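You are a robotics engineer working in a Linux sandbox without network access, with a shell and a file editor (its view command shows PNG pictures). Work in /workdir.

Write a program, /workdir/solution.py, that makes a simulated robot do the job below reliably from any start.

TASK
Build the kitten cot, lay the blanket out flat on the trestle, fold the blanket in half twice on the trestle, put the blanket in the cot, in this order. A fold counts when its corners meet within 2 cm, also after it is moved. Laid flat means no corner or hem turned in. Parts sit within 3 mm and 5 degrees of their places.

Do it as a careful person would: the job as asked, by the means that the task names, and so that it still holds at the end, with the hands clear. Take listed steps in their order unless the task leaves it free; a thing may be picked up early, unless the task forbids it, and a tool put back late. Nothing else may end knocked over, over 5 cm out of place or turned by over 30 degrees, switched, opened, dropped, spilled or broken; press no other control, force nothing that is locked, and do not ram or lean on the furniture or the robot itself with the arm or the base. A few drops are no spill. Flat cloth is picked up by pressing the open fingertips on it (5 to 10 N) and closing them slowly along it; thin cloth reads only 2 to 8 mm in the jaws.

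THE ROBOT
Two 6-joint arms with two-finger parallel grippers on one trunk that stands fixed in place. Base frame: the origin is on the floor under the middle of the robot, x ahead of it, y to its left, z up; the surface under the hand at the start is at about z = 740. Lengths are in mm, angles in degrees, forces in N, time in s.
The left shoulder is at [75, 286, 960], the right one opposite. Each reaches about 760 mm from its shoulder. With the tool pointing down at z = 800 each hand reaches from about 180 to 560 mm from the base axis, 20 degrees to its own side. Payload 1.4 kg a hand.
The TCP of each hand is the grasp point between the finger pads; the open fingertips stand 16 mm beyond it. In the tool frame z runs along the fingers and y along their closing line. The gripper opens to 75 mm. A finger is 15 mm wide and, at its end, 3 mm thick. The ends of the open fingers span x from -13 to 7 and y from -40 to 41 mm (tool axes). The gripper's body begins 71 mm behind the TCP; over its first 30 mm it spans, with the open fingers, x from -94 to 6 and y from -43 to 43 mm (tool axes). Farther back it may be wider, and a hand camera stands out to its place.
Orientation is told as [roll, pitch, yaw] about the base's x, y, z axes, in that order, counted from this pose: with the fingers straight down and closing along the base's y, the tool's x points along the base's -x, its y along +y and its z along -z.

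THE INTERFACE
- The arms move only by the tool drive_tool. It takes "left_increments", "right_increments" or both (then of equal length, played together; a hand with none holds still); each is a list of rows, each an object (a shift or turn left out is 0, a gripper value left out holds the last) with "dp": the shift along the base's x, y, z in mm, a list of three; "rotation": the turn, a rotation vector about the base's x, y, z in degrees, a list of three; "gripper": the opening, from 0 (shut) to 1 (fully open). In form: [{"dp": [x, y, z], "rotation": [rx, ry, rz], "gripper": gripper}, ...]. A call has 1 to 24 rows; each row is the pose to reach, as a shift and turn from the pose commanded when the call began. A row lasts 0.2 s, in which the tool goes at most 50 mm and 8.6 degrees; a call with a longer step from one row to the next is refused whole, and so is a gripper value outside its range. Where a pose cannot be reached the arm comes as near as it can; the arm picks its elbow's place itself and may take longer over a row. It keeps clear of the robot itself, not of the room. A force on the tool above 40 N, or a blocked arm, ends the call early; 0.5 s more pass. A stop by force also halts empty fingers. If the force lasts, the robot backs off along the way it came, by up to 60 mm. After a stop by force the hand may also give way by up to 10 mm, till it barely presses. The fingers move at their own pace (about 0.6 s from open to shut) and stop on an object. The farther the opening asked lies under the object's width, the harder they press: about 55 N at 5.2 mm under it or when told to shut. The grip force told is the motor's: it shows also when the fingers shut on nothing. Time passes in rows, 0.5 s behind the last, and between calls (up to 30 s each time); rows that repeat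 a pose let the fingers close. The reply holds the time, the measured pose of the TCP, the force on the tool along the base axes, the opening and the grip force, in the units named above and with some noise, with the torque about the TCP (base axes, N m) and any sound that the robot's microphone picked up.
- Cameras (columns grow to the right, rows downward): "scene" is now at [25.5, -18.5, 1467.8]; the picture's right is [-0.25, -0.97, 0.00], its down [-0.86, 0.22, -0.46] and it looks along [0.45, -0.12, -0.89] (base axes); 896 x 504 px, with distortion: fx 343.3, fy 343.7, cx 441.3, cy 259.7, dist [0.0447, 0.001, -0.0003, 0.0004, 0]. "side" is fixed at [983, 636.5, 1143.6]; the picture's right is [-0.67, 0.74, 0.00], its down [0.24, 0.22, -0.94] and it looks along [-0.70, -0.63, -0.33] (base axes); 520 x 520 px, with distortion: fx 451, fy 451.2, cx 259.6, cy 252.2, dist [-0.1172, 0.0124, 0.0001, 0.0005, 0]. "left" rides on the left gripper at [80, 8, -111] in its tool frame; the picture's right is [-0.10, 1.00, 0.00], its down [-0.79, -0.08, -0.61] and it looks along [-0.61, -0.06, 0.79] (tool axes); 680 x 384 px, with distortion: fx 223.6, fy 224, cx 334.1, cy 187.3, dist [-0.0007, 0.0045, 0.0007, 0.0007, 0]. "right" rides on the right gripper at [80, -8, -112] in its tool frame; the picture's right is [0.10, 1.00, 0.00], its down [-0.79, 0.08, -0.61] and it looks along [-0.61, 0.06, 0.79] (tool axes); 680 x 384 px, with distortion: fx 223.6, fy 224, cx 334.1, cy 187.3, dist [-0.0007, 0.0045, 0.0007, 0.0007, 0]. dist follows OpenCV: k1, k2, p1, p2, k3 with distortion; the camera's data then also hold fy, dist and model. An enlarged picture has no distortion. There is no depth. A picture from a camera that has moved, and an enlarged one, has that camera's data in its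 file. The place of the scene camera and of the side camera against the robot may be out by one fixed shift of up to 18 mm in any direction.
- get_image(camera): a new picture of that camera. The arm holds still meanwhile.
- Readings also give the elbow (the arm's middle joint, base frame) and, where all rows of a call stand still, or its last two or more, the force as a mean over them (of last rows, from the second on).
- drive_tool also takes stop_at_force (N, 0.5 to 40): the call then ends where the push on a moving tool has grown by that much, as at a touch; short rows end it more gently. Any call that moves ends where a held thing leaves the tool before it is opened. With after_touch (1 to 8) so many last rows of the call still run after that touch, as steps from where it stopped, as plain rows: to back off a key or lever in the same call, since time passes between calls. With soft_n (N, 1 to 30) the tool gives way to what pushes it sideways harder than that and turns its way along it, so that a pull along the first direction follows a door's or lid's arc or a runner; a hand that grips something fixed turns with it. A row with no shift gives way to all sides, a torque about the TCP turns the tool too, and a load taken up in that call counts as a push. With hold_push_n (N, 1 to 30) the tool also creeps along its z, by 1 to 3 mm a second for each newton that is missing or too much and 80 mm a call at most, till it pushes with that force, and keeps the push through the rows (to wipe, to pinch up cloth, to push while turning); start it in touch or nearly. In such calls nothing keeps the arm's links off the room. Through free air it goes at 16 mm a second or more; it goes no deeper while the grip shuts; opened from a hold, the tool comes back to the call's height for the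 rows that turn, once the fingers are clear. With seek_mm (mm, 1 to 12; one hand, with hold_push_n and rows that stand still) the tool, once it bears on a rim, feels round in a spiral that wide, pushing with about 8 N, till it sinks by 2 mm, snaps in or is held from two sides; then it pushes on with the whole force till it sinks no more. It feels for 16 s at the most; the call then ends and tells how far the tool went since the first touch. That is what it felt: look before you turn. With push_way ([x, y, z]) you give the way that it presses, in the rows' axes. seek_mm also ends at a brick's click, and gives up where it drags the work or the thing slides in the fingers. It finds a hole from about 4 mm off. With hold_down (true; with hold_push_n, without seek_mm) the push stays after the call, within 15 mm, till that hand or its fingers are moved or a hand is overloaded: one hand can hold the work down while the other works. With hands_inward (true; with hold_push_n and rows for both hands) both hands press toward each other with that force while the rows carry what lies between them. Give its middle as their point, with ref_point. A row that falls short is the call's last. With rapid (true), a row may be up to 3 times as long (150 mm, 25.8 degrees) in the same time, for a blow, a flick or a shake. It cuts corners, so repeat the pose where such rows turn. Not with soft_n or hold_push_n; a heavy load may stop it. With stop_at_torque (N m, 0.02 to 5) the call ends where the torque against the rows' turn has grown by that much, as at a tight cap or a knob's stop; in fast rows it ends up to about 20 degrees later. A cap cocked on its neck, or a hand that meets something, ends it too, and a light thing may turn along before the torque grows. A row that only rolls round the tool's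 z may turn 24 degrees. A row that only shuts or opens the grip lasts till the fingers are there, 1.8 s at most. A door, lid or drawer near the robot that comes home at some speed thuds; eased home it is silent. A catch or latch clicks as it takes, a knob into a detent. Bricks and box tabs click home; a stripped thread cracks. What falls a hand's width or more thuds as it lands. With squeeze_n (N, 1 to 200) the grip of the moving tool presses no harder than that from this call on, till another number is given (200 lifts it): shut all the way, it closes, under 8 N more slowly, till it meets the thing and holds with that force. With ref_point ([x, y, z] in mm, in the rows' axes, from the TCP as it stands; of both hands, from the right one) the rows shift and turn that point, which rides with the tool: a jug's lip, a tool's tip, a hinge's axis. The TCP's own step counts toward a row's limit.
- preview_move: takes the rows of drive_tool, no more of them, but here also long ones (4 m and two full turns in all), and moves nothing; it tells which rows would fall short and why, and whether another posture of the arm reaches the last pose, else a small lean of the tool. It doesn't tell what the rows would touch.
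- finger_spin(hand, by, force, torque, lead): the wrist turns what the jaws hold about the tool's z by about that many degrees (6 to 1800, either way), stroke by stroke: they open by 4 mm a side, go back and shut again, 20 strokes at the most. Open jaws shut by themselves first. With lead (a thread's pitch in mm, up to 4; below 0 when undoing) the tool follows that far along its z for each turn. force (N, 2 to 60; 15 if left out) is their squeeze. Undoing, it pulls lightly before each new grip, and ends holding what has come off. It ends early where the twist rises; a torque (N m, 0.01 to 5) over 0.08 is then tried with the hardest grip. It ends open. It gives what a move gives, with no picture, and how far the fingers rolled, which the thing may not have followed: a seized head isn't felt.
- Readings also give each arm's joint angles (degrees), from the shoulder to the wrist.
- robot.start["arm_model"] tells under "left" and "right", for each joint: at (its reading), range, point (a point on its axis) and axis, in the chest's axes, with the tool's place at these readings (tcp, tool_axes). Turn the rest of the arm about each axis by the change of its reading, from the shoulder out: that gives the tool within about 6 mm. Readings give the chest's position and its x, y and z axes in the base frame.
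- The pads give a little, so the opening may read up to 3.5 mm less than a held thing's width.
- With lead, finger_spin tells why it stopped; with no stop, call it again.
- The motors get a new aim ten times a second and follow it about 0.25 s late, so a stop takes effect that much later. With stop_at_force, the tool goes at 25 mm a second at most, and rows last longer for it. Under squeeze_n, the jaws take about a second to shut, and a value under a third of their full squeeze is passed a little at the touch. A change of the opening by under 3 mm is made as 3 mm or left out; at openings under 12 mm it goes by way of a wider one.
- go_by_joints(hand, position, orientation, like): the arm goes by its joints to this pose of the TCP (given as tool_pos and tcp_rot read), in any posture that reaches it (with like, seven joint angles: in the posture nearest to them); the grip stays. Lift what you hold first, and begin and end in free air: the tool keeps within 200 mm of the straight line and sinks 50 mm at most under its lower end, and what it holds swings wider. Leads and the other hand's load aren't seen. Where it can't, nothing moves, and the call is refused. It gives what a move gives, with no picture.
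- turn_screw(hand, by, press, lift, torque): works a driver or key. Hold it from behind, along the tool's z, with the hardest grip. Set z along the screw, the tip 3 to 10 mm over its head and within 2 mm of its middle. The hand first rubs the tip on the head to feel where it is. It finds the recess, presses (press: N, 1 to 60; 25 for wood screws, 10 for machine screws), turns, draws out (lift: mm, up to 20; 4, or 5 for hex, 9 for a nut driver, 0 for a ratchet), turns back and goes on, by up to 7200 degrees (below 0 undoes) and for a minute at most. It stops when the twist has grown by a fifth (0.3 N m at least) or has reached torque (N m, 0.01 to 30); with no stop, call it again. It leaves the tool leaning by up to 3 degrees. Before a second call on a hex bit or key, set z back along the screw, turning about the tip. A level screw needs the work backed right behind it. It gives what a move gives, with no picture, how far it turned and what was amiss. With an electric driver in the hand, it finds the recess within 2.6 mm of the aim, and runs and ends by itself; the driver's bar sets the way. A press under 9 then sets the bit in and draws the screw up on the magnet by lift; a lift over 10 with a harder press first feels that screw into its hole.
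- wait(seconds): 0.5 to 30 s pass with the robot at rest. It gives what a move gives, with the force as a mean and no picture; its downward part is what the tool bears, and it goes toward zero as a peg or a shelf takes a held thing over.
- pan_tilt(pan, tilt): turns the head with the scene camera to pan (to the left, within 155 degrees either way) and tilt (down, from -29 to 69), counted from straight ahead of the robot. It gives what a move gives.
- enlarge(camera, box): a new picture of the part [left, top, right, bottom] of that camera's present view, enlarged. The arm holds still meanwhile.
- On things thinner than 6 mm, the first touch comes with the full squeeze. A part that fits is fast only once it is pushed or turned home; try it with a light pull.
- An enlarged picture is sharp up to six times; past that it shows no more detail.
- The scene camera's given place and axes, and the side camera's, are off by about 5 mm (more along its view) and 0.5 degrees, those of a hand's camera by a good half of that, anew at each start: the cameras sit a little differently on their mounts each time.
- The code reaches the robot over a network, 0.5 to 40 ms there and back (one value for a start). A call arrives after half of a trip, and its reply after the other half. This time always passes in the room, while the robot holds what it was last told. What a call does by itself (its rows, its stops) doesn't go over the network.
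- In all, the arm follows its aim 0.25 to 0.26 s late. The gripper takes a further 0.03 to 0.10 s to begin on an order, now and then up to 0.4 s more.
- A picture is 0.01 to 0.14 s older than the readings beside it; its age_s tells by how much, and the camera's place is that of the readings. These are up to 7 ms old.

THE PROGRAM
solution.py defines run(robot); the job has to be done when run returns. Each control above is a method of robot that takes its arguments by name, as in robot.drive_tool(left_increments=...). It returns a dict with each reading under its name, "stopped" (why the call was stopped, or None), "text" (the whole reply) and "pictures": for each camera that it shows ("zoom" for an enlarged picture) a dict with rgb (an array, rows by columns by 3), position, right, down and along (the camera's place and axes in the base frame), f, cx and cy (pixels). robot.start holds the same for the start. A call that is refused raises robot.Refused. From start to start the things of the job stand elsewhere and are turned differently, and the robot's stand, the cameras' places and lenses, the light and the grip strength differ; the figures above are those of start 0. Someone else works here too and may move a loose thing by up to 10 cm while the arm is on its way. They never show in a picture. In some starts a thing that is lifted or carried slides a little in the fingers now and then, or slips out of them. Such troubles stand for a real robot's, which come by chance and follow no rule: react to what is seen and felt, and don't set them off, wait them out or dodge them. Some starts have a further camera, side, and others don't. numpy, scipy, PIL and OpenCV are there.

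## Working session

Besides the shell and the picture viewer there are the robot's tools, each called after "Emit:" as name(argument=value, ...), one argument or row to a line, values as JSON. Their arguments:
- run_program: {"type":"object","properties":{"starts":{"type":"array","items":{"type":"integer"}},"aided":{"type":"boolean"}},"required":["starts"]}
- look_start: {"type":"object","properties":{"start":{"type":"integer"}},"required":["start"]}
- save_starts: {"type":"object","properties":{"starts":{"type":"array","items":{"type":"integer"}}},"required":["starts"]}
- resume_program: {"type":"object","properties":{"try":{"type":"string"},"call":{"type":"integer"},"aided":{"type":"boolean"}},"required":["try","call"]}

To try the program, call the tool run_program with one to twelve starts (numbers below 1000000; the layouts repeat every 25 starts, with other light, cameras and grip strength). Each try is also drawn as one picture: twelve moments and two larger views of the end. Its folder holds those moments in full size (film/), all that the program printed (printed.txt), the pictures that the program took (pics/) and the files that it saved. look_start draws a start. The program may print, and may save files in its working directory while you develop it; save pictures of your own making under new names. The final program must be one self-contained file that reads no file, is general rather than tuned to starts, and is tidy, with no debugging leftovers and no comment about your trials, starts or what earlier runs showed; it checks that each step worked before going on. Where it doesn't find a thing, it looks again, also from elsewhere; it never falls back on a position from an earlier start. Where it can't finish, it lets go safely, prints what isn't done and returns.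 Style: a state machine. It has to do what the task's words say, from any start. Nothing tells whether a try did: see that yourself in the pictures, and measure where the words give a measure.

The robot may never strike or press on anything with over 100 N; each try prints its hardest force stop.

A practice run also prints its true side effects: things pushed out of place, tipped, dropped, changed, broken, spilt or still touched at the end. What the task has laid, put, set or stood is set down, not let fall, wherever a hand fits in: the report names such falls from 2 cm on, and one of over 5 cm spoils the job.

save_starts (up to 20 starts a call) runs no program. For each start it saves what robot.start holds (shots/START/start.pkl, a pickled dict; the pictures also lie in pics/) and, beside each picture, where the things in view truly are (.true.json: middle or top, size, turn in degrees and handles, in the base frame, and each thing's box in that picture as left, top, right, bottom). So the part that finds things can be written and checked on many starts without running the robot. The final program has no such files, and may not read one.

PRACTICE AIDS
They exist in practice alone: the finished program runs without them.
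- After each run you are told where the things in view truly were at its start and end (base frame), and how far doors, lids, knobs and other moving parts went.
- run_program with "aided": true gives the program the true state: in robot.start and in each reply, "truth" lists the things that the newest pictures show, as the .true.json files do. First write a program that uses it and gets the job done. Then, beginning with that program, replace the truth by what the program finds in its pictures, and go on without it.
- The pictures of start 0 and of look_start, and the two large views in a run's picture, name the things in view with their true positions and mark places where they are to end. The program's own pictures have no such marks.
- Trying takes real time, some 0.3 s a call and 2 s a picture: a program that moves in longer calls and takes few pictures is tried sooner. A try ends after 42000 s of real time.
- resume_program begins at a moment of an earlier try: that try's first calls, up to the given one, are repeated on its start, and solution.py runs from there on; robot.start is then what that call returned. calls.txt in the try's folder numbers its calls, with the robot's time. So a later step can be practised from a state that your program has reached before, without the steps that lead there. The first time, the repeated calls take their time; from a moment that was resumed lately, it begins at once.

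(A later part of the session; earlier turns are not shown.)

```bash
cd /workdir; cat src/f_reach.py src/d_rig.py src/c_room.py
```

```text
# ---------------------------------------------------------------- choosing the hand's attitude along a path

def attitudes(twists, sways, nods):
    """Turns of the tool about the vertical, about its closing line and across that line."""
    angles = block(twists, sways, nods)
    return angles, Rotation.from_euler("ZXY", angles[:, [0, 2, 1]], True).as_matrix() @ DOWN


def pinching(nod):
    return attitudes(np.arange(-50, 51, 10), np.arange(-55, 56, 5), (nod - 4, nod, nod + 4))


FREE = attitudes(np.arange(-90, 91, 15), *[(-110, -95, -80, -65, -50, -36, -24, -12, 0, 12, 24, 36, 50, 65, 80, 95, 110)] * 2)


class Station:
    """A point on a fingertip path.

    closing is the heading of the jaws' closing line and nod how far the fingers should point that way;
    care weighs leaving that attitude: by twisting, by swaying about the closing line and by nodding.
    Where the point can't be reached, it may give by so many mm toward the middle of the arm's range.
    shown are points that the arm should not hide from the head camera; drop is how far it must be free to sink.
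    """

    def __init__(self, point, closing, nod=0.0, care=(0.2, 0.2, 0.2), choices=FREE, opening=0.0, margin=12.0,
                 back=0.0, give=240, shown=None, sway=0.0, drop=0.0):
        self.point, self.closing, self.nod, self.care = np.asarray(point, float), closing, nod, care
        self.choices, self.opening, self.margin, self.back, self.give = choices, opening, margin, back, give
        self.shown, self.sway, self.drop = shown, sway, drop

    def options(self, rig, hand, boxes, flip):
        """The postures that may serve, and their costs; flip turns the hand by half a turn."""
        angles, turns = self.choices
        turns = turn(EZ, self.closing - 90) @ turns
        easier = unit(at_height(ARM_BASE[hand] + 300 * EX, min(self.point[2], 1100)) - self.point)
        for give in range(0, self.give + 1, 15):
            poses = frame(turns @ turn(EZ, 180 * flip), self.point + give * easier - turns @ (TIP + self.back * EY))
            joints, slack = rig.solve(hand, poses)
            costs = (((angles - (0, self.sway, self.nod)) * self.care / 20) ** 2).sum(1) + (np.maximum(14 - slack, 0) / 8) ** 2
            order = np.argsort(costs)
            order = order[slack[order] > 4][:600]
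            joints, poses, costs = joints[order], poses[order], costs[order] + give / 3
            balls = arm_balls(hand, joints, self.opening)
            room = np.minimum.reduce([clearance(balls, boxes), clearance(arm_balls(hand, joints, fingers=False), TABLE_TOP),
                                      3 * (apply(poses, [(-96, 0, -45)])[:, 0, 2] - TABLE_Z - 10)]) - self.margin
            if self.drop:
                room = np.minimum(room, clearance((balls[0] - self.drop * EZ, balls[1]), boxes))
            if (room > 0).any():
                break
        if self.shown is not None:
            costs += np.clip(25 - sight(rig.view.eye, self.shown, balls), 0, 50).sum(1) / 12
        return joints[room > 0], (costs + (np.maximum(20 - room, 0) / 14) ** 2)[room > 0]


def arm_gap(hand, joints, others):
    return between(arm_balls(hand, joints, 50), arm_balls(OTHER[hand], others, 50))


def jostling(gaps):
    return (np.maximum(60 - gaps, 0) / 20) ** 2 + (np.maximum(38 - gaps, 0) / 3) ** 2


def best_path(hand, options, start, others):
    """The best postures among the options of a row of stations, and their cost; others are the other arm's postures."""
    layers, totals, before = [], np.zeros(1), None if start is None else start[None]
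    for index, (joints, costs) in enumerate(options):
        if not len(joints):
            return np.inf, None
        if others is not None:
            costs = costs + jostling(arm_gap(hand, joints, others[index]))
        joints, costs = joints[np.argsort(costs)[:250]], np.sort(costs)[:250]
        steps = np.zeros((1, len(joints))) if before is None else (((joints - before[:, None]) / 50) ** 2).sum(-1)
        layers.append((joints, np.argmin(totals[:, None] + steps, 0)))
        totals, before = (totals[:, None] + steps).min(0) + costs, joints
    path, best = [], np.argmin(totals)
    for joints, back in reversed(layers):
        path.insert(0, joints[best])
        best = back[best]
    return totals.min(), np.array(path)


def plan_paths(rig, stations, boxes, flips=None, crowded=False):
    """Paths for one hand or for two that keep clear of each other: (cost, {hand: poses}, {hand: flip}).

    With flips given, the hands already hold something and go on from where they are.
    With crowded, a hand that has no stations can't make way.
    """
    options = {hand: {flip: [station.options(rig, hand, boxes, flip) for station in row]
                      for flip in ([flips[hand]] if flips else (0, 1))} for hand, row in stations.items()}
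    still = {OTHER[hand]: np.tile(rig.posture(OTHER[hand]), (len(row), 1)) for hand, row in stations.items() if crowded}

    def plan(hand, others):
        return min((best_path(hand, row, rig.posture(hand) if flips else None, others) + (flip,)
                    for flip, row in options[hand].items()), key=lambda found: found[0])

    def in_turn(hands):
        costs, postures, chosen = {}, dict(still), {}
        for hand in hands:
            costs[hand], postures[hand], chosen[hand] = plan(hand, postures.get(OTHER[hand]))
            if postures[hand] is None:
                return np.inf, {}, {}, np.inf
        paths, gap = {hand: tool_pose(hand, joints) for hand, joints in postures.items()}, np.inf
        if len(paths) == 2:
            gap = arm_gap("left", *(solve_arm(hand, dense(paths[hand], 4))[0] for hand in HANDS)).min()
        cost = sum(costs.values()) + jostling(gap) if gap > 20 else np.inf
        return cost, {hand: paths[hand] for hand in stations}, chosen, gap

    best = in_turn(stations)
    if len(stations) == 2 and best[3] < 70:
        best = min(in_turn(HANDS * 2), in_turn(HANDS[::-1] * 2), key=lambda found: found[0])
    return best[:3]


# ---------------------------------------------------------------- the robot

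class Trouble(Exception):
    """A step did not work out."""


class Stopped(Trouble):
    """The robot ended a move early."""


class Unseen(Trouble):
    """A thing was not found in the pictures."""


class Calibration:
    """How an arm's readings differ from where it is: a shift, and a zero and a gain for each joint."""

    SPREAD = np.r_[12, 12, 6, 0.5, 0.5, 0.5, 3, 3, 3, np.full(6, 0.008)]
    MIDDLE = np.array([0, 30, 90, 40, 0, 0])

    def __init__(self, hand, values=np.zeros(15)):
        self.hand, self.values = hand, values

    def _error(self, joints):
        return self.values[3:9] + self.values[9:] * (joints - self.MIDDLE)

    def joints(self, told):
        joints = solve_arm(self.hand, shift(self.values[:3]) @ told)[0]
        return joints + self._error(joints)

    def told(self, joints):
        return shift(-self.values[:3]) @ tool_pose(self.hand, joints - self._error(joints))


class Rig:
    """Moves the arms to absolute poses and takes pictures, both corrected by what it has measured."""

    ROW_MM, ROW_DEGREES, ROWS = 46.0, 7.8, 24
    STIFFNESS = np.array([80.0, 80.0, 80.0, 10.0, 10.0, 10.0]) * 1000

    def __init__(self, robot):
        self.robot = robot
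        self.reading = robot.start
        self.calibration = {hand: Calibration(hand) for hand in HANDS}
        self.bias = unbiased(HANDS)
        self.command = {hand: self.told(hand) for hand in HANDS}
        self.sent, self.goal, self.queue = dict(self.command), dict(self.command), []
        self.opening = {hand: self.gap(hand) for hand in HANDS}
        self.load = {hand: () for hand in HANDS}
        self.gains, self.correction = np.ones(3), np.eye(4)
        self.view = Picture(robot.start["pictures"]["scene"])
        self.hand_views = {hand: Picture(robot.start["pictures"][hand], correction=inverse(self.told(hand)))
                           for hand in HANDS}

    def told(self, hand):
        rotation = Rotation.from_euler("xyz", self.reading[hand + "_tcp_rot"], True).as_matrix()
        return frame(rotation @ DOWN, self.reading[hand + "_tool_pos"])

    def solve(self, hand, poses):
        joints, slack = solve_arm(hand, poses)
        return joints, np.minimum(slack, solve_arm(hand, self.calibration[hand].told(joints))[1])

    def joints(self, hand):
        return self.calibration[hand].joints(self.told(hand))

    def pose(self, hand):
        return tool_pose(hand, self.joints(hand))

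    def gap(self, hand):
        return self.reading[hand + "_finger_gap"]

    def posture(self, hand):
        return solve_arm(hand, self.goal[hand])[0]

    def balls(self, hand):
        return arm_balls(hand, self.posture(hand), self.opening[hand], self.load[hand])

    def lean(self, hand, force):
        """The added bias with which the soft joints push with a force at the fingertips."""
        tips = tip(tool_pose(hand, self.posture(hand) + np.r_[np.zeros((1, 6)), 0.1 * np.eye(6)]))
        return np.degrees((tips[1:] - tips[0]) / np.radians(0.1) @ force / self.STIFFNESS)

    def play(self, paths, grips=None, pace=1.0, bias=None, rows=1, more=False, **options):
        """Plays joint paths of equal length together, easing in and out.

        grips gives a hand's opening, or its openings spread over the move; bias the joint angles
        by which the command is to lie past the path's end. With more, the move goes out with the next one.
        """
        bias = {hand: (bias or {}).get(hand, self.bias[hand]) for hand in paths}
        motor, effort = {}, 1e-6
        for hand, path in paths.items():
            aims = solve_arm(hand, self.calibration[hand].told(path))[0]
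            first = solve_arm(hand, self.command[hand])[0] - aims[0]
            motor[hand] = np.clip(aims + np.linspace(first, bias[hand], len(path)), *MOTOR_RANGE[hand].T)
            poses = tool_pose(hand, motor[hand])
            turns = Rotation.from_matrix(poses[1:, :3, :3] @ poses[:-1, :3, :3].swapaxes(1, 2)).magnitude()
            effort = np.maximum.reduce([effort + 0 * turns, np.degrees(turns) / self.ROW_DEGREES,
                                        norm(np.diff(poses[:, :3, 3], axis=0)) / self.ROW_MM / pace,
                                        np.abs(np.diff(motor[hand], axis=0)).max(1) / 12.0])
        spent = np.r_[0, np.cumsum(effort)]
        rows = max(rows, int(np.ceil(spent[-1] + min(2.0, 1.5 * np.sqrt(spent[-1])))))
        speeds = np.minimum(np.minimum(np.arange(1, rows + 1), np.arange(rows, 0, -1)), 3)
        while spent[-1] * speeds.max() / speeds.sum() > 1:
            speeds = np.insert(speeds, len(speeds) // 2, speeds.max())
        marks = spent[-1] * np.cumsum(speeds) / speeds.sum()
        rows = [{} for _ in marks]
        for hand, path in paths.items():
            track = tool_pose(hand, np.stack([np.interp(marks, spent, q) for q in motor[hand].T], 1))
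            grip = np.ravel((grips or {}).get(hand, self.opening[hand]))
            openings = np.interp(np.linspace(0, 1, len(marks) + 1)[1:], np.linspace(0, 1, len(grip)), grip)
            for row, pose, opening in zip(rows, track, openings):
                row[hand] = pose, opening
            self.command[hand], self.opening[hand] = rows[-1][hand]
            self.goal[hand], self.bias[hand] = tool_pose(hand, path[-1]), bias[hand]
        self.queue += rows
        while self.queue and not more:
            self._send(options)

    def _send(self, options):
        rows, self.queue = self.queue[:self.ROWS], self.queue[self.ROWS:]
        hands = [hand for hand in HANDS if any(hand in row for row in rows)]
        increments = {}
        for hand in hands:
            start, step = self.sent[hand], {"dp": [0, 0, 0]}
            for row in rows:
                if hand in row:
                    pose, opening = row[hand]
                    step = {"dp": (pose[:3, 3] - start[:3, 3]).round(3).tolist(),
                            "rotation": turn_vector(pose[:3, :3] @ start[:3, :3].T).round(3).tolist(),
                            "gripper": float(np.clip(opening / 75.0, 0, 1))}
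                    self.sent[hand] = pose
                increments.setdefault(hand + "_increments", []).append(step)
        try:
            self.reading = self.robot.drive_tool(**increments, **options)
            stop = self.reading["stopped"]
        except self.robot.Refused as refusal:
            stop = "a move was refused: %s" % refusal
        short = "out of reach" in self.reading["text"] and re.search(r"\b%d\b" % len(rows), self.reading["text"].split("can:")[1].split("(")[0])
        if stop or short:
            self.queue = []
            for hand in HANDS:
                self.stand(hand)
            raise Stopped(stop or "a pose was out of reach")

    def stand(self, hand):
        """Commands a hand to where it is, so that its command is known again after a stop."""
        pose, reading = self.told(hand), self.reading
        with contextlib.suppress(self.robot.Refused):
            self.reading = self.robot.go_by_joints(hand=hand, position=reading[hand + "_tool_pos"],
                                                   orientation=reading[hand + "_tcp_rot"], like=reading[hand + "_joint angles"])
        trace("stand", hand, self.reading is not reading, apart(pose, self.told(hand)))
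        self.sent[hand] = self.command[hand] = pose
        self.goal[hand], self.bias[hand] = tool_pose(hand, self.calibration[hand].joints(pose)), np.zeros(6)
        self.opening[hand] = self.gap(hand) * (self.reading[hand + "_grasp_force"] < 10)

    def move(self, goals, grips=None, **options):
        """Moves hands in straight lines, each to a pose or through equally many poses."""
        self.play({hand: solve_arm(hand, dense([self.goal[hand], *np.reshape(goal, (-1, 4, 4))]))[0]
                   for hand, goal in goals.items()}, grips, **options)

    def stay(self, hands, grips=None, **options):
        self.move({hand: self.goal[hand] for hand in hands}, grips, **options)

    def sag(self, hands, share=1.0):
        """The bias that takes out what leaves the hands off their goals."""
        return {hand: np.clip(self.bias[hand] + share * (self.posture(hand) - self.joints(hand)),
                              -MOST_BIAS, MOST_BIAS) for hand in hands}

    def settle(self, hands, tolerance=2.0, rounds=3):
        probes = np.array([(0, 0, 16), (60, 0, 0), (0, 60, 0)])
        for _ in range(rounds):
            off = [hand for hand in hands
                   if norm(apply(self.goal[hand], probes) - apply(self.pose(hand), probes)).max() > tolerance]
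            if off:
                self.stay(off, bias=self.sag(off))

    def detours(self, hand, start, end):
        """Pairs of postures to pass on the way: the straight way first, then ever wider ones."""
        rng, thirds, ends = np.random.default_rng(0), np.linspace(start, end, 4)[1:3], tool_pose(hand, np.array([start, end]))
        yield thirds
        for attempt in range(1, 300):
            lift = np.array([0, -1, -0.3, 0, 0, 0]) * min(attempt, 4) * 6
            stray = (rng.normal(size=6) + 0.5 * rng.normal(size=(2, 6))) * min(max(attempt - 4, 0) ** 0.7 * 2, 40)
            stops = np.clip(thirds + lift + stray, *(MOTOR_RANGE[hand] + (6, -6)).T)
            yield stops
            aside = shift(rng.normal((0, 0, 40), min(30 + 2 * attempt, 110), (2, 3)))
            joints, slack = self.solve(hand, aside @ ends @ shift(-50 * EZ))
            yield np.where(slack[:, None] > 5, joints, stops)

    def route(self, hand, end, boxes, opening, margin):
        """A clear joint path to a posture; None if there is none."""
        start, other = self.posture(hand), self.balls(OTHER[hand])

        def room(path):
            balls = arm_balls(hand, path, opening, self.load[hand])
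            return np.minimum(clearance(balls, boxes), between(balls, other) - 14)

        shares = np.linspace(0, 1, 49)
        ends = np.minimum(room(np.array([start, end])) - 2, margin)
        needed = np.interp(shares, [0, 0.25, 0.75, 1], [ends[0], margin, margin, ends[1]])
        if between(arm_balls(hand, end, opening), other) < -15:
            return None
        for stops in self.detours(hand, start, end):
            path = np.stack([np.interp(shares, np.linspace(0, 1, 4), q) for q in np.r_[[start], stops, [end]].T], 1)
            wrists = arm_points(hand, path)[0][:, 3] - ARM_BASE[hand]
            ahead = wrists[:, 0] * np.cos(np.radians(path[:, 0])) + wrists[:, 1] * np.sin(np.radians(path[:, 0]))
            if ahead.min() > min(80, ahead[0] - 1, ahead[-1] - 1) and (room(path) >= needed).all():
                return path
        return None if margin < 15 else self.route(hand, end, boxes, opening, margin / 2)

    def travel(self, goals, boxes, grips=None, **options):
        """Takes hands through free air to poses, together where their ways are clear of each other."""
        openings = {**self.opening, **(grips or {})}
        paths = {hand: self.route(hand, solve_arm(hand, pose)[0], boxes, openings[hand], 26) for hand, pose in goals.items()}
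        paths = {hand: path for hand, path in paths.items() if path is not None}
        if not paths:
            raise Trouble("no clear way for the arm")
        if len(paths) == 2:
            gaps = between(*(arm_balls(hand, paths[hand], 75, self.load[hand]) for hand in HANDS))
            if gaps.min() < min(35, gaps[0] - 2, gaps[-1] - 2):
                paths.popitem()
        self.play(paths, grips, bias=unbiased(hand for hand in paths if not len(self.load[hand])), **options)
        if len(paths) < len(goals):
            self.travel({hand: pose for hand, pose in goals.items() if hand not in paths}, boxes, grips, **options)

    def look(self):
        self.view = Picture(self.robot.get_image(camera="scene")["pictures"]["scene"], self.gains, self.correction)
        return self.view

    def close_up(self, points, margin=4, camera="scene"):
        view, gains, correction = self.view, self.gains, self.correction
        if camera in HANDS:
            view, gains, correction = self.hand_views[camera], 1.0, self.pose(camera) @ inverse(self.told(camera))
            points = apply(inverse(self.pose(camera)), points)
        pixels = view.pixels(points)
        low = np.clip(pixels.min(0) - margin, 0, view.size - 20)
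        high = np.clip(pixels.max(0) + margin, low + 20, view.size)
        reply = self.robot.enlarge(camera=camera, box=[int(v) for v in np.r_[low, high]])
        return Picture(reply["pictures"]["zoom"], gains, correction)


def unbiased(hands):
    return {hand: np.zeros(6) for hand in hands}


def dense(poses, steps=8):
    """Tool poses between the given ones, with the fingertips going in straight lines."""
    ends = np.asarray(poses) @ shift(TIP)
    between_them = [blend(a, b, (i + 1) / steps) for a, b in zip(ends, ends[1:]) for i in range(steps)]
    return np.array([ends[0]] + between_them) @ shift(-TIP)


# ---------------------------------------------------------------- clearances

class Boxes:
    """A set of obstacles, each given as a pose and the points that it spans there."""

    def __init__(self, items):
        self.items = list(items)

    def __add__(self, other):
        return Boxes(self.items + other.items)

    def distance(self, points):
        nearest = np.full(np.shape(points)[:-1], 1e3)
        for pose, corners in self.items:
            low, high = corners.min(0), corners.max(0)
            beyond = np.abs(apply(inverse(pose), points) - (low + high) / 2) - (high - low) / 2
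            nearest = np.minimum(nearest, norm(np.maximum(beyond, 0)) + np.minimum(beyond.max(-1), 0))
        return nearest

    def solids(self):
        return [apply(pose, corners) for pose, corners in self.items]


BEAM = block((-100, 160), (-402, 402), (840, 900))
BODY = Boxes((np.eye(4), part) for part in (block((-100, 180), (-420, 420), (815, 915)),
                                            block((-90, 0), (-45, 45), (0, 1600)),
                                            block((-90, 80), (-80, 100), (1430, 1600))))
TABLE_TOP = Boxes([(np.eye(4), block((-2000, 2000), (-2000, 2000), (0, TABLE_Z)))])
FINGER_BALLS = np.array([(0, 2, 11, 5), (-5, 3, -2, 8), (-5, 6, -24, 11), (-28, 5, -20, 9),
                         (-8, 11, -48, 14), (-45, 11, -46, 14), (-82, 11, -52, 14)], float)
HAND_BALLS = np.array([(-15, 25, -78, 22), (-15, -25, -78, 22), (-73, 25, -80, 25), (-73, -25, -80, 25),
                       (-44, 0, -115, 34), (-50, 0, -166, 44), (86, 0, -120, 22), (40, 0, -120, 12)], float)
LINK_BALLS = np.array([(0, 0.25, 0, 36), (0, 0.45, 0, 36), (0, 0.65, 0, 38), (0, 0.83, 0, 43), (1, 0, 0, 48),
                       (1, 0.14, 30, 48), (1, 0.28, 48, 52), (1, 0.47, 35, 40), (1, 0.65, 22, 33),
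                       (1, 0.82, 11, 33), (2, 0, 0, 45), (2, 0.85, 45, 34)])


def hand_balls(gap):
    return np.concatenate([HAND_BALLS] + [(FINGER_BALLS + (0, gap / 2, 0, 0)) * (1, s, 1, 1) for s in (-1, 1)])


def arm_balls(hand, joints, gap=75.0, load=(), fingers=True):
    """Centres and radii of balls that cover the arm, its hand and a load (balls in the tool's frame)."""
    points, pose = arm_points(hand, joints)
    local = np.r_[hand_balls(gap) if fingers else HAND_BALLS, np.reshape(load, (-1, 4))]
    link, share = LINK_BALLS[:, 0].astype(int), LINK_BALLS[:, 1:2]
    spans = np.diff(points, axis=-2)[..., link, :]
    crooks = np.cross(unit(spans), about(2, np.radians(joints[..., :1]))[..., 1])
    centres = points[..., link, :] + share * spans + LINK_BALLS[:, 2:3] * crooks
    return np.concatenate([centres, apply(pose, local[:, :3])], -2), np.r_[LINK_BALLS[:, 3], local[:, 3]]


def clearance(balls, boxes):
    return (boxes.distance(balls[0]) - balls[1]).min(-1)


def between(first, second):
    """The least distance between two sets of balls."""
    distances = norm(first[0][..., :, None, :] - second[0][..., None, :, :])
    return (distances - first[1][:, None] - second[1]).min((-1, -2))


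def sight(eye, points, balls):
    """For each point, by how much the line of sight to it passes the balls."""
    rays, centres = unit(points - eye), balls[0] - eye
    along = np.clip(rays @ np.swapaxes(centres, -1, -2), 40, norm(points - eye)[..., None])
    return (norm(centres[..., None, :, :] - along[..., None] * rays[..., None, :]) - balls[1]).min(-1)


def shade(picture, balls, grow=0.0):
    """The pixels that balls hide."""
    mask = np.zeros(picture.size[::-1], np.uint8)
    ahead = (balls[0] - picture.eye) @ picture.pose[:3, 2] > balls[1] + grow + 10
    for centre, radius in zip(balls[0][ahead], balls[1][ahead]):
        ray = unit(centre - picture.eye)
        across = unit(np.cross(ray, picture.pose[:3, 0] + 0.01))
        rim = Rotation.from_rotvec(np.outer(np.arange(12) * np.pi / 6, ray)).apply(across * (radius + grow))
        cv2.fillConvexPoly(mask, hull_of(picture, centre + rim)[1].astype(np.int32), 1)
    return mask.view(bool)
```

```bash
cd /workdir; cat src/b_shapes.py; sed -n 1,30p src/a_base.py; grep -n '^def \|^class \|^    def \|^[A-Z_, ]* = ' src/a_base.py
```

```text
# ---------------------------------------------------------------- rigid shapes and their outlines

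def block(xs, ys, zs):
    return np.array(list(itertools.product(xs, ys, zs)), float)


def plate(outline, thickness=9.0):
    return np.array([(x, y, z) for x, z in outline for y in (-thickness / 2, thickness / 2)], float)


def mirrored(outline):
    return list(outline) + [(-x, z) for x, z in outline]


COT_FLOOR, POST_TOP, SLOT_Y, BOARD_HALF = 28.0, 85.0, 172.0, 134.0
COT = [block((-136, 136), (-188, 188), (20, COT_FLOOR))] + [
    part * (sx, sy, 1) for sx in (-1, 1) for sy in (-1, 1) for part in (
        block((136, 147), (0, 157), (12, 59)), block((135.5, 149), (156.5, 188), (0, POST_TOP)),
        block((125.5, 136), (156.5, 166), (COT_FLOOR, POST_TOP)),
        block((125.5, 136), (178, 188), (COT_FLOOR, POST_TOP)))]
COT_BOXES = [block((-136, 136), (-188, 188), (0, COT_FLOOR))] + [
    part * (sx, 1, 1) for sx in (-1, 1) for part in (
        block((136, 147), (-157, 157), (0, 59)), block((125.5, 149), (156.5, 188), (0, POST_TOP)),
        block((125.5, 149), (-188, -156.5), (0, POST_TOP)))]
COT_RIM = np.r_[block((-149, 149), np.linspace(-188, 188, 9), [20]), block(np.linspace(-149, 149, 7), (-188, 188), [20])]
BOARDS = {
    "headboard": [plate(mirrored([(133, 0), (134, 5), (134, 61), (84.5, 111), (41, 114), (0, 115.5)]))]
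    + [plate([(84.5 * s, 111), (75 * s, 149), (41 * s, 114), (60 * s, 100)]) for s in (-1, 1)],
    "footboard": [plate(mirrored([(133, 0), (134, 5), (134, 61), (67, 67.5), (0, 70)]))],
}
PAW = np.array([0.0, 0.0, 72.0])
SEATS = {"headboard": shift(0, SLOT_Y, COT_FLOOR), "footboard": shift(0, -SLOT_Y, COT_FLOOR)}
RACK = block((-80, 80), (-47, 47), (0, 26))
EMPTY_RACK = [block((-80, 80), (-47, 47), (0, 6))] + [block((-75, 75), (y - 4, y + 4), (6, 26)) for y in (-35, -15, 15, 35)]
RACK_SLOT = {"headboard": shift(0, 25, 6), "footboard": shift(0, -25, 6)}
LEAFLET = [np.array([(x, y, z) for x in (-210, 210) for y, z in ((0, 0), (3, 0), (133, 265), (136, 265))], float)]
FOOT_LINE = block(np.linspace(-210, 210, 15), [0], [0])


def gripper_shape(hand, gap):
    """The finger ends and the hand camera, and the parts of the hand that may hide them."""
    inner, side = gap / 2 + 0.3, SIDE[hand]
    levels = ((15.4, -5.6, 2.1), (-12.6, -29.4, 7.5), (-28.6, -43.1, 14.5))
    parts = [np.array([(x, s * y, z) for z, back, thickness in pair for x in (back, 5.9)
                       for y in (inner, inner + thickness)])
             for s in (-1, 1) for pair in zip(levels, levels[1:])]
    along, right = unit([-0.61, -0.061 * side, 0.79]), unit([-0.1 * side, 0.995, 0])
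    parts.append(block(*[(-10.1, 10.1)] * 3) @ [right, np.cross(along, right), along] + (86.5, 8.2 * side, -121.6))
    rest = [block((-96, 6), (s * inner, s * (inner + 18)), (-55, -27)) for s in (-1, 1)]
    rest += [block((-98, 8), (-inner - 24, inner + 24), (-78, -50)), block((-92, -10), (-33, 33), (-230, -70)),
             block((-20, 72), (5 * side - 7, 5 * side + 7), (-128, -112))]
    return parts, rest


def tints(rgb, blur=0.8):
    """Log ratios of red and of blue to green, which shade hardly changes."""
    logs = np.log(cv2.GaussianBlur(rgb.astype(np.float32), (0, 0), blur) + 6.0)
    return logs[..., 0] - logs[..., 1], logs[..., 2] - logs[..., 1]


def wooden(picture):
    red, blue = tints(picture.rgb)
    return np.clip(np.minimum(red, -0.1 - blue + np.maximum(0.3 - red, 0)) / 0.5, -0.5, 0.5)


def colourless(picture):
    red, blue = tints(picture.rgb)
    return -np.clip(np.hypot(red - 0.01, 0.5 * (blue + 0.05)) / 0.24, 0.0, 1.0)


def dark_grey(picture):
    plain, light = colourless(picture), cv2.GaussianBlur(picture.rgb[..., 1], (0, 0), 0.8)
    level = np.percentile(light[plain >= np.percentile(plain, 85)], 50)
    return np.minimum(plain, -np.clip((light / level - 1.4) / 0.8, 0.0, 1.0))


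def looks(picture):
    """Tints and brightness together, for a grey thing before any background."""
    red, blue = tints(picture.rgb)
    return np.dstack([red, 0.7 * blue, 0.6 * np.log(cv2.GaussianBlur(picture.rgb[..., 1], (0, 0), 0.8) + 20)])


def hull_of(picture, points):
    pixels = np.clip(picture.pixels(points), -1e4, 1e4)
    order = cv2.convexHull(pixels.astype(np.float32), returnPoints=False).ravel()
    return order, pixels[order]


def within(hull, pixels, margin=0.0):
    edges = np.roll(hull, -1, 0) - hull
    normals = unit(np.stack([edges[:, 1], -edges[:, 0]], 1))
    return (pixels @ normals.T - (hull * normals).sum(1)).max(1) <= margin


def outline(picture, parts, pose, covers=(), spacing=4.0):
    """Points on the visible silhouette of convex parts: in the shape, in the picture, and normals."""
    hulls = [hull_of(picture, apply(pose, part)) for part in parts]
    points, normals = [np.zeros((0, 3))], [np.zeros((0, 2))]
    for part, (order, hull) in zip(parts, hulls):
        for a, b, edge in zip(part[order], part[np.roll(order, -1)], np.roll(hull, -1, 0) - hull):
            count = min(int(norm(edge) / spacing), 300)
            points.append(a + np.outer((np.arange(count) + 0.5) / max(count, 1), b - a))
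            normals.append(np.tile(unit([edge[1], -edge[0]]), (count, 1)))
    points, normals = np.concatenate(points), np.concatenate(normals)
    pixels = picture.pixels(apply(pose, points))
    keep = picture.shows(pixels, 3) & (sample(picture.hidden.view(np.uint8), pixels) == 0)
    for _, hull in hulls:
        keep &= ~within(hull, pixels + 2.0 * normals)
    for cover in covers:
        keep &= ~within(hull_of(picture, cover)[1], pixels, 3.0)
    return points[keep], pixels[keep], normals[keep]


def contrast(image, pixels, normals, width=1.5):
    """The step in an image from outside an outline to inside; for looks, any step that has grey inside."""
    inside = sample(image, pixels - width * normals)
    step = inside - sample(image, pixels + width * normals)
    if image.ndim == 2:
        return step
    size = norm(ndimage.uniform_filter1d(step, 5, axis=0))
    return size / (size + 0.05) * np.clip(1.6 - norm(inside[..., :2] - (0.02, -0.04)) / 0.2, 0, 1) - 0.15


def best_offset(image, pixels, normals, reach):
    """The shift of an outline in the picture that gives it the most contrast."""
    step = max(1.0, reach / 14.0)
    grid = np.mgrid[-reach:reach + 1:step, -reach:reach + 1:step].reshape(2, -1).T
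    some = slice(None, None, max(1, len(pixels) // 200))
    scores = contrast(cv2.GaussianBlur(image, (0, 0), 0.6 * step), pixels[some, None] + grid,
                      normals[some, None], 1.0 + step).mean(0)
    return grid[np.argmax(scores * (1 - 0.1 * (norm(grid) / reach) ** 2))]


def nearest_edges(image, pixels, normals, reach):
    """Distance along each normal to the best edge, and its strength."""
    steps = np.arange(-np.ceil(reach) - 1, np.ceil(reach) + 2)
    response = contrast(image, pixels[:, None] + steps[:, None] * normals[:, None], normals[:, None])
    best = 1 + np.argmax((response * (1 - 0.4 * (steps / steps[-1]) ** 2))[:, 1:-1], 1)
    before, peak, after = (response[np.arange(len(best)), best + i] for i in (-1, 0, 1))
    fraction = np.clip(0.5 * (after - before) / np.maximum(2 * peak - before - after, 1e-3), -1, 1)
    return steps[best] + fraction, peak


def fit_shape(views, pose, reaches, loose, covers=(), swelling=0.01):
    """Refines a shape's pose on its outline in views of (picture, image, parts).

    reaches (mm) say how far off it may be in each round, loose its spread in degrees and mm (own axes),
    swelling by how many pixels blur may widen it. Gives the pose and the share of the outline that lies on an edge.
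    """
    centre = np.concatenate(views[0][2]).mean(0)
    spread = np.concatenate([np.broadcast_to(s, 3) for s in loose] + [np.full(len(views), swelling)])

    def moved(change):
        return pose @ frame(turn(change[:3]), centre + change[3:6]) @ shift(-centre)

    change, support = np.zeros(len(spread)), 0.0
    for stage, share in enumerate((0.5, 0.35, 0.2, 0.1, 0.05, 0.0)):
        matches = []
        for index, (picture, image, parts) in enumerate(views):
            points, pixels, normals = outline(picture, parts, moved(change), covers)
            if len(points) < 10:
                continue
            span = reaches[0] * picture.focal[0] / norm(apply(pose, centre) - picture.eye)
            if stage == 0:
                pixels = pixels + best_offset(image, pixels, normals, span)
            offsets, strength = nearest_edges(image, pixels, normals, 2.0 + share * span)
            weights = np.clip((strength - 0.1) / 0.3, 0, 1) * picture.shows(pixels, 3)
            matches.append((index, picture, points, pixels + offsets[:, None] * normals, normals, weights))
        if not matches:
            return pose, 0.0

        def misses(trial):
            placed = moved(trial)
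            return np.concatenate([((picture.pixels(apply(placed, points)) - goals) * normals).sum(1) + trial[6 + index]
                                   for index, picture, points, goals, normals, _ in matches])

        weights = np.concatenate([match[-1] for match in matches])
        for softness in (8.0, 4.0, 2.0, 1.0, 1.0) if stage else (100.0, 16.0, 8.0, 4.0, 2.0):
            miss = misses(change)
            slopes = np.stack([(misses(change + 0.01 * step) - miss) / 0.01 for step in np.eye(len(change))], 1)
            weighted = slopes.T * (0.2 * weights / (1 + (miss / softness) ** 2))
            change -= np.linalg.solve(weighted @ slopes + np.diag(spread ** -2.0),
                                      weighted @ miss + change / spread ** 2)
        support = np.mean((weights > 0.3) & (np.abs(misses(change)) < 1.5))
    if reaches[1:]:
        return fit_shape(views, moved(change), reaches[1:], loose, covers, swelling)
    return moved(change), support


def fill(picture, solids, scale=1.0):
    """The pixels that convex solids take up."""
    mask = np.zeros((picture.size[::-1] * scale).astype(int), np.uint8)
    for solid in solids:
        cv2.fillConvexPoly(mask, (hull_of(picture, solid)[1] * scale * 8).astype(np.int32), 1, shift=3)
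    return mask.view(bool)


def search_shape(picture, parts, evidence, places, yaws):
    """The standing pose in which a shape covers the most evidence, and the mean evidence there."""
    rng = np.random.default_rng(0)
    sizes = np.array([np.prod(np.sort(np.ptp(part, axis=0))[1:]) for part in parts])
    inner = np.array([rng.dirichlet(np.full(len(parts[i]), 0.15)) @ parts[i]
                      for i in rng.choice(len(parts), 50, p=sizes / sizes.sum())])
    soft = cv2.GaussianBlur(evidence, (0, 0), 1.5)
    scores = np.array([sample(soft, picture.pixels(places[:, None] + inner @ turn(EZ, yaw).T)).mean(1)
                       for yaw in yaws])

    def placed(guess):
        return frame(turn(EZ, guess[2] / 2), at_height(guess, TABLE_Z))

    def covered(guess):
        return evidence[fill(picture, [apply(placed(guess), part) for part in parts])]

    rows, columns = np.unravel_index(np.argsort(-scores, axis=None)[:300], scores.shape)
    guesses = sorted((np.r_[places[j, :2], 2 * yaws[i]] for i, j in zip(rows, columns)),
                     key=lambda guess: -covered(guess).sum())
    best = min((optimize.minimize(lambda guess: -covered(guess).sum(), guess, method="Nelder-Mead", options={
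        "initial_simplex": guess + np.r_[np.zeros((1, 3)), 15 * np.eye(3)], "xatol": 0.5, "fatol": 5, "maxfev": 150})
        for guess in guesses[:12:3]), key=lambda result: result.fun).x
    return placed(best), covered(best).sum() / max(len(covered(best)), 1)
"""Builds the kitten cot, spreads the blanket, folds it twice and lays it in the cot."""
import contextlib
import enum
import itertools
import re

import cv2
import numpy as np
from scipy import ndimage, optimize
from scipy.spatial.transform import Rotation

HANDS = ("left", "right")
SIDE = {"left": 1.0, "right": -1.0}
OTHER = {"left": "right", "right": "left"}
EX, EY, EZ = np.eye(3)
TABLE_Z = 740.0


# ---------------------------------------------------------------- geometry

def unit(v):
    v = np.asarray(v, float)
    return v / np.maximum(np.linalg.norm(v, axis=-1, keepdims=True), 1e-12)


def norm(v):
    return np.linalg.norm(v, axis=-1)


def turn(axis, degrees=1.0):
12:HANDS = ("left", "right")
13:SIDE = {"left": 1.0, "right": -1.0}
14:OTHER = {"left": "right", "right": "left"}
15:EX, EY, EZ = np.eye(3)
16:TABLE_Z = 740.0
21:def unit(v):
26:def norm(v):
30:def turn(axis, degrees=1.0):
34:def turn_vector(rotation):
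38:def frame(rotation=np.eye(3), origin=(0, 0, 0)):
44:def shift(x, y=None, z=None):
48:def inverse(pose):
52:def apply(pose, points):
58:def blend(a, b, share):
63:def apart(a, b):
68:def heading(v):
72:def toward(degrees):
76:def wrap(degrees):
80:def at_height(point, z):
86:DOWN = np.diag([-1.0, 1.0, -1.0])
87:ARM_BASE = {hand: np.array([60.0, 300.0 * SIDE[hand], 960.0]) for hand in HANDS}
88:SHOULDER, UPPER_ARM, FOREARM, WRIST = 20.0, 264.0, np.hypot(245.0, 60.0), 74.0
89:FOREARM_KINK = np.degrees(np.arctan2(60.0, 245.0))
90:WRIST_TO_TCP, TIP = np.array([44.0, 0.0, 166.3]), np.array([0.0, 0.0, 15.5])
91:JOINT_RANGE = {
95:MOTOR_RANGE = {hand: limits + [(1, -1), (1, -1), (18, -1), (1, -1), (1, -1), (1, -1)]
97:MOST_BIAS = np.array([3.0, 4.0, 4.0, 9.0, 9.0, 12.0])
100:def about(axis, angles):
110:def arm_points(hand, joints):
122:def tool_pose(hand, joints):
126:def tip(poses):
130:def solve_arm(hand, poses):
154:class Picture:
157:    def __init__(self, data, gains=(1.0, 1.0, 1.0), correction=np.eye(4)):
168:    def eye(self):
171:    def _distort(self, p):
179:    def pixels(self, points):
184:    def rays(self, pixels):
190:    def on_level(self, pixels, z):
194:    def shows(self, pixels, margin=0):
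198:def sample(image, pixels):
```

```bash
cd /workdir; cp -r src bak/src_k; ls runs/074_start0/pics | tail -22 | tr '\n' ' '; tail -12 runs/074_start0/calls.txt | cut -c1-150; sed -n 150,204p src/a_base.py
```

```text
445_scene.json 445_scene.png 446_zoom.json 446_zoom.png 448_zoom.json 448_zoom.png 449_scene.json 449_scene.png 450_zoom.json 450_zoom.png 451_zoom.json 451_zoom.png 452_scene.json 452_scene.png 453_zoom.json 453_zoom.png 454_zoom.json 454_zoom.png 455_scene.json 455_scene.png 456_zoom.json 456_zoom.png 405 697.5 s drive_tool
406 697.6 s enlarge
407 697.7 s get_image
408 698.2 s enlarge
409 698.4 s enlarge
410 698.5 s get_image
411 699.1 s enlarge
412 699.2 s enlarge
413 699.3 s get_image
414 699.9 s enlarge
415 705.3 s drive_tool
416 706.2 s drive_tool


# ---------------------------------------------------------------- pictures

class Picture:
    """A picture with its camera: maps between pixels and the base frame."""

    def __init__(self, data, gains=(1.0, 1.0, 1.0), correction=np.eye(4)):
        self.rgb = np.asarray(data["rgb"], np.float32) * np.float32(gains)
        axes = Rotation.from_matrix(np.array([data["right"], data["down"], data["along"]]).T)
        self.pose = correction @ frame(axes.as_matrix(), data["position"])
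        self.focal = np.array([data["f"], data.get("fy", data["f"])], float)
        self.middle = np.array([data["cx"], data["cy"]], float)
        self.lens = np.array(data.get("dist", np.zeros(5)), float)
        self.size = np.array(self.rgb.shape[1::-1])
        self.hidden = np.zeros(self.rgb.shape[:2], bool)

    @property
    def eye(self):
        return self.pose[:3, 3]

    def _distort(self, p):
        k1, k2, p1, p2, k3 = self.lens
        x, y = p[..., 0], p[..., 1]
        r2 = x * x + y * y
        gain = 1 + r2 * (k1 + r2 * (k2 + r2 * k3))
        return np.stack([x * gain + 2 * p1 * x * y + p2 * (r2 + 2 * x * x),
                         y * gain + 2 * p2 * x * y + p1 * (r2 + 2 * y * y)], -1)

    def pixels(self, points):
        local = (np.asarray(points, float) - self.eye) @ self.pose[:3, :3]
        flat = local[..., :2] / np.maximum(local[..., 2], 0.2 * norm(local[..., :2]) + 1e-6)[..., None]
        return (self._distort(flat) if self.lens.any() else flat) * self.focal + self.middle

    def rays(self, pixels):
        seen = flat = (np.asarray(pixels, float) - self.middle) / self.focal
        for _ in range(8 if self.lens.any() else 0):
            flat = flat + 0.9 * (seen - self._distort(flat))
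        return unit(np.concatenate([flat, np.ones(flat.shape[:-1] + (1,))], -1) @ self.pose[:3, :3].T)

    def on_level(self, pixels, z):
        rays = self.rays(pixels)
        return self.eye + rays * ((z - self.eye[2]) / np.minimum(rays[..., 2], -1e-3))[..., None]

    def shows(self, pixels, margin=0):
        return np.all((pixels >= margin) & (pixels <= self.size - 1 - margin), -1)


def sample(image, pixels):
    """Values of an image at fractional pixels of any shape; zero outside."""
    flat = np.asarray(pixels, np.float32).reshape(-1, 2)
    count = len(flat)
    flat = np.concatenate([flat, np.zeros((1024 - count % 1024, 2), np.float32)]).reshape(-1, 1024, 2)
    values = cv2.remap(image, flat, None, cv2.INTER_LINEAR)
    return values.reshape((-1,) + image.shape[2:])[:count].reshape(np.shape(pixels)[:-1] + image.shape[2:])
```

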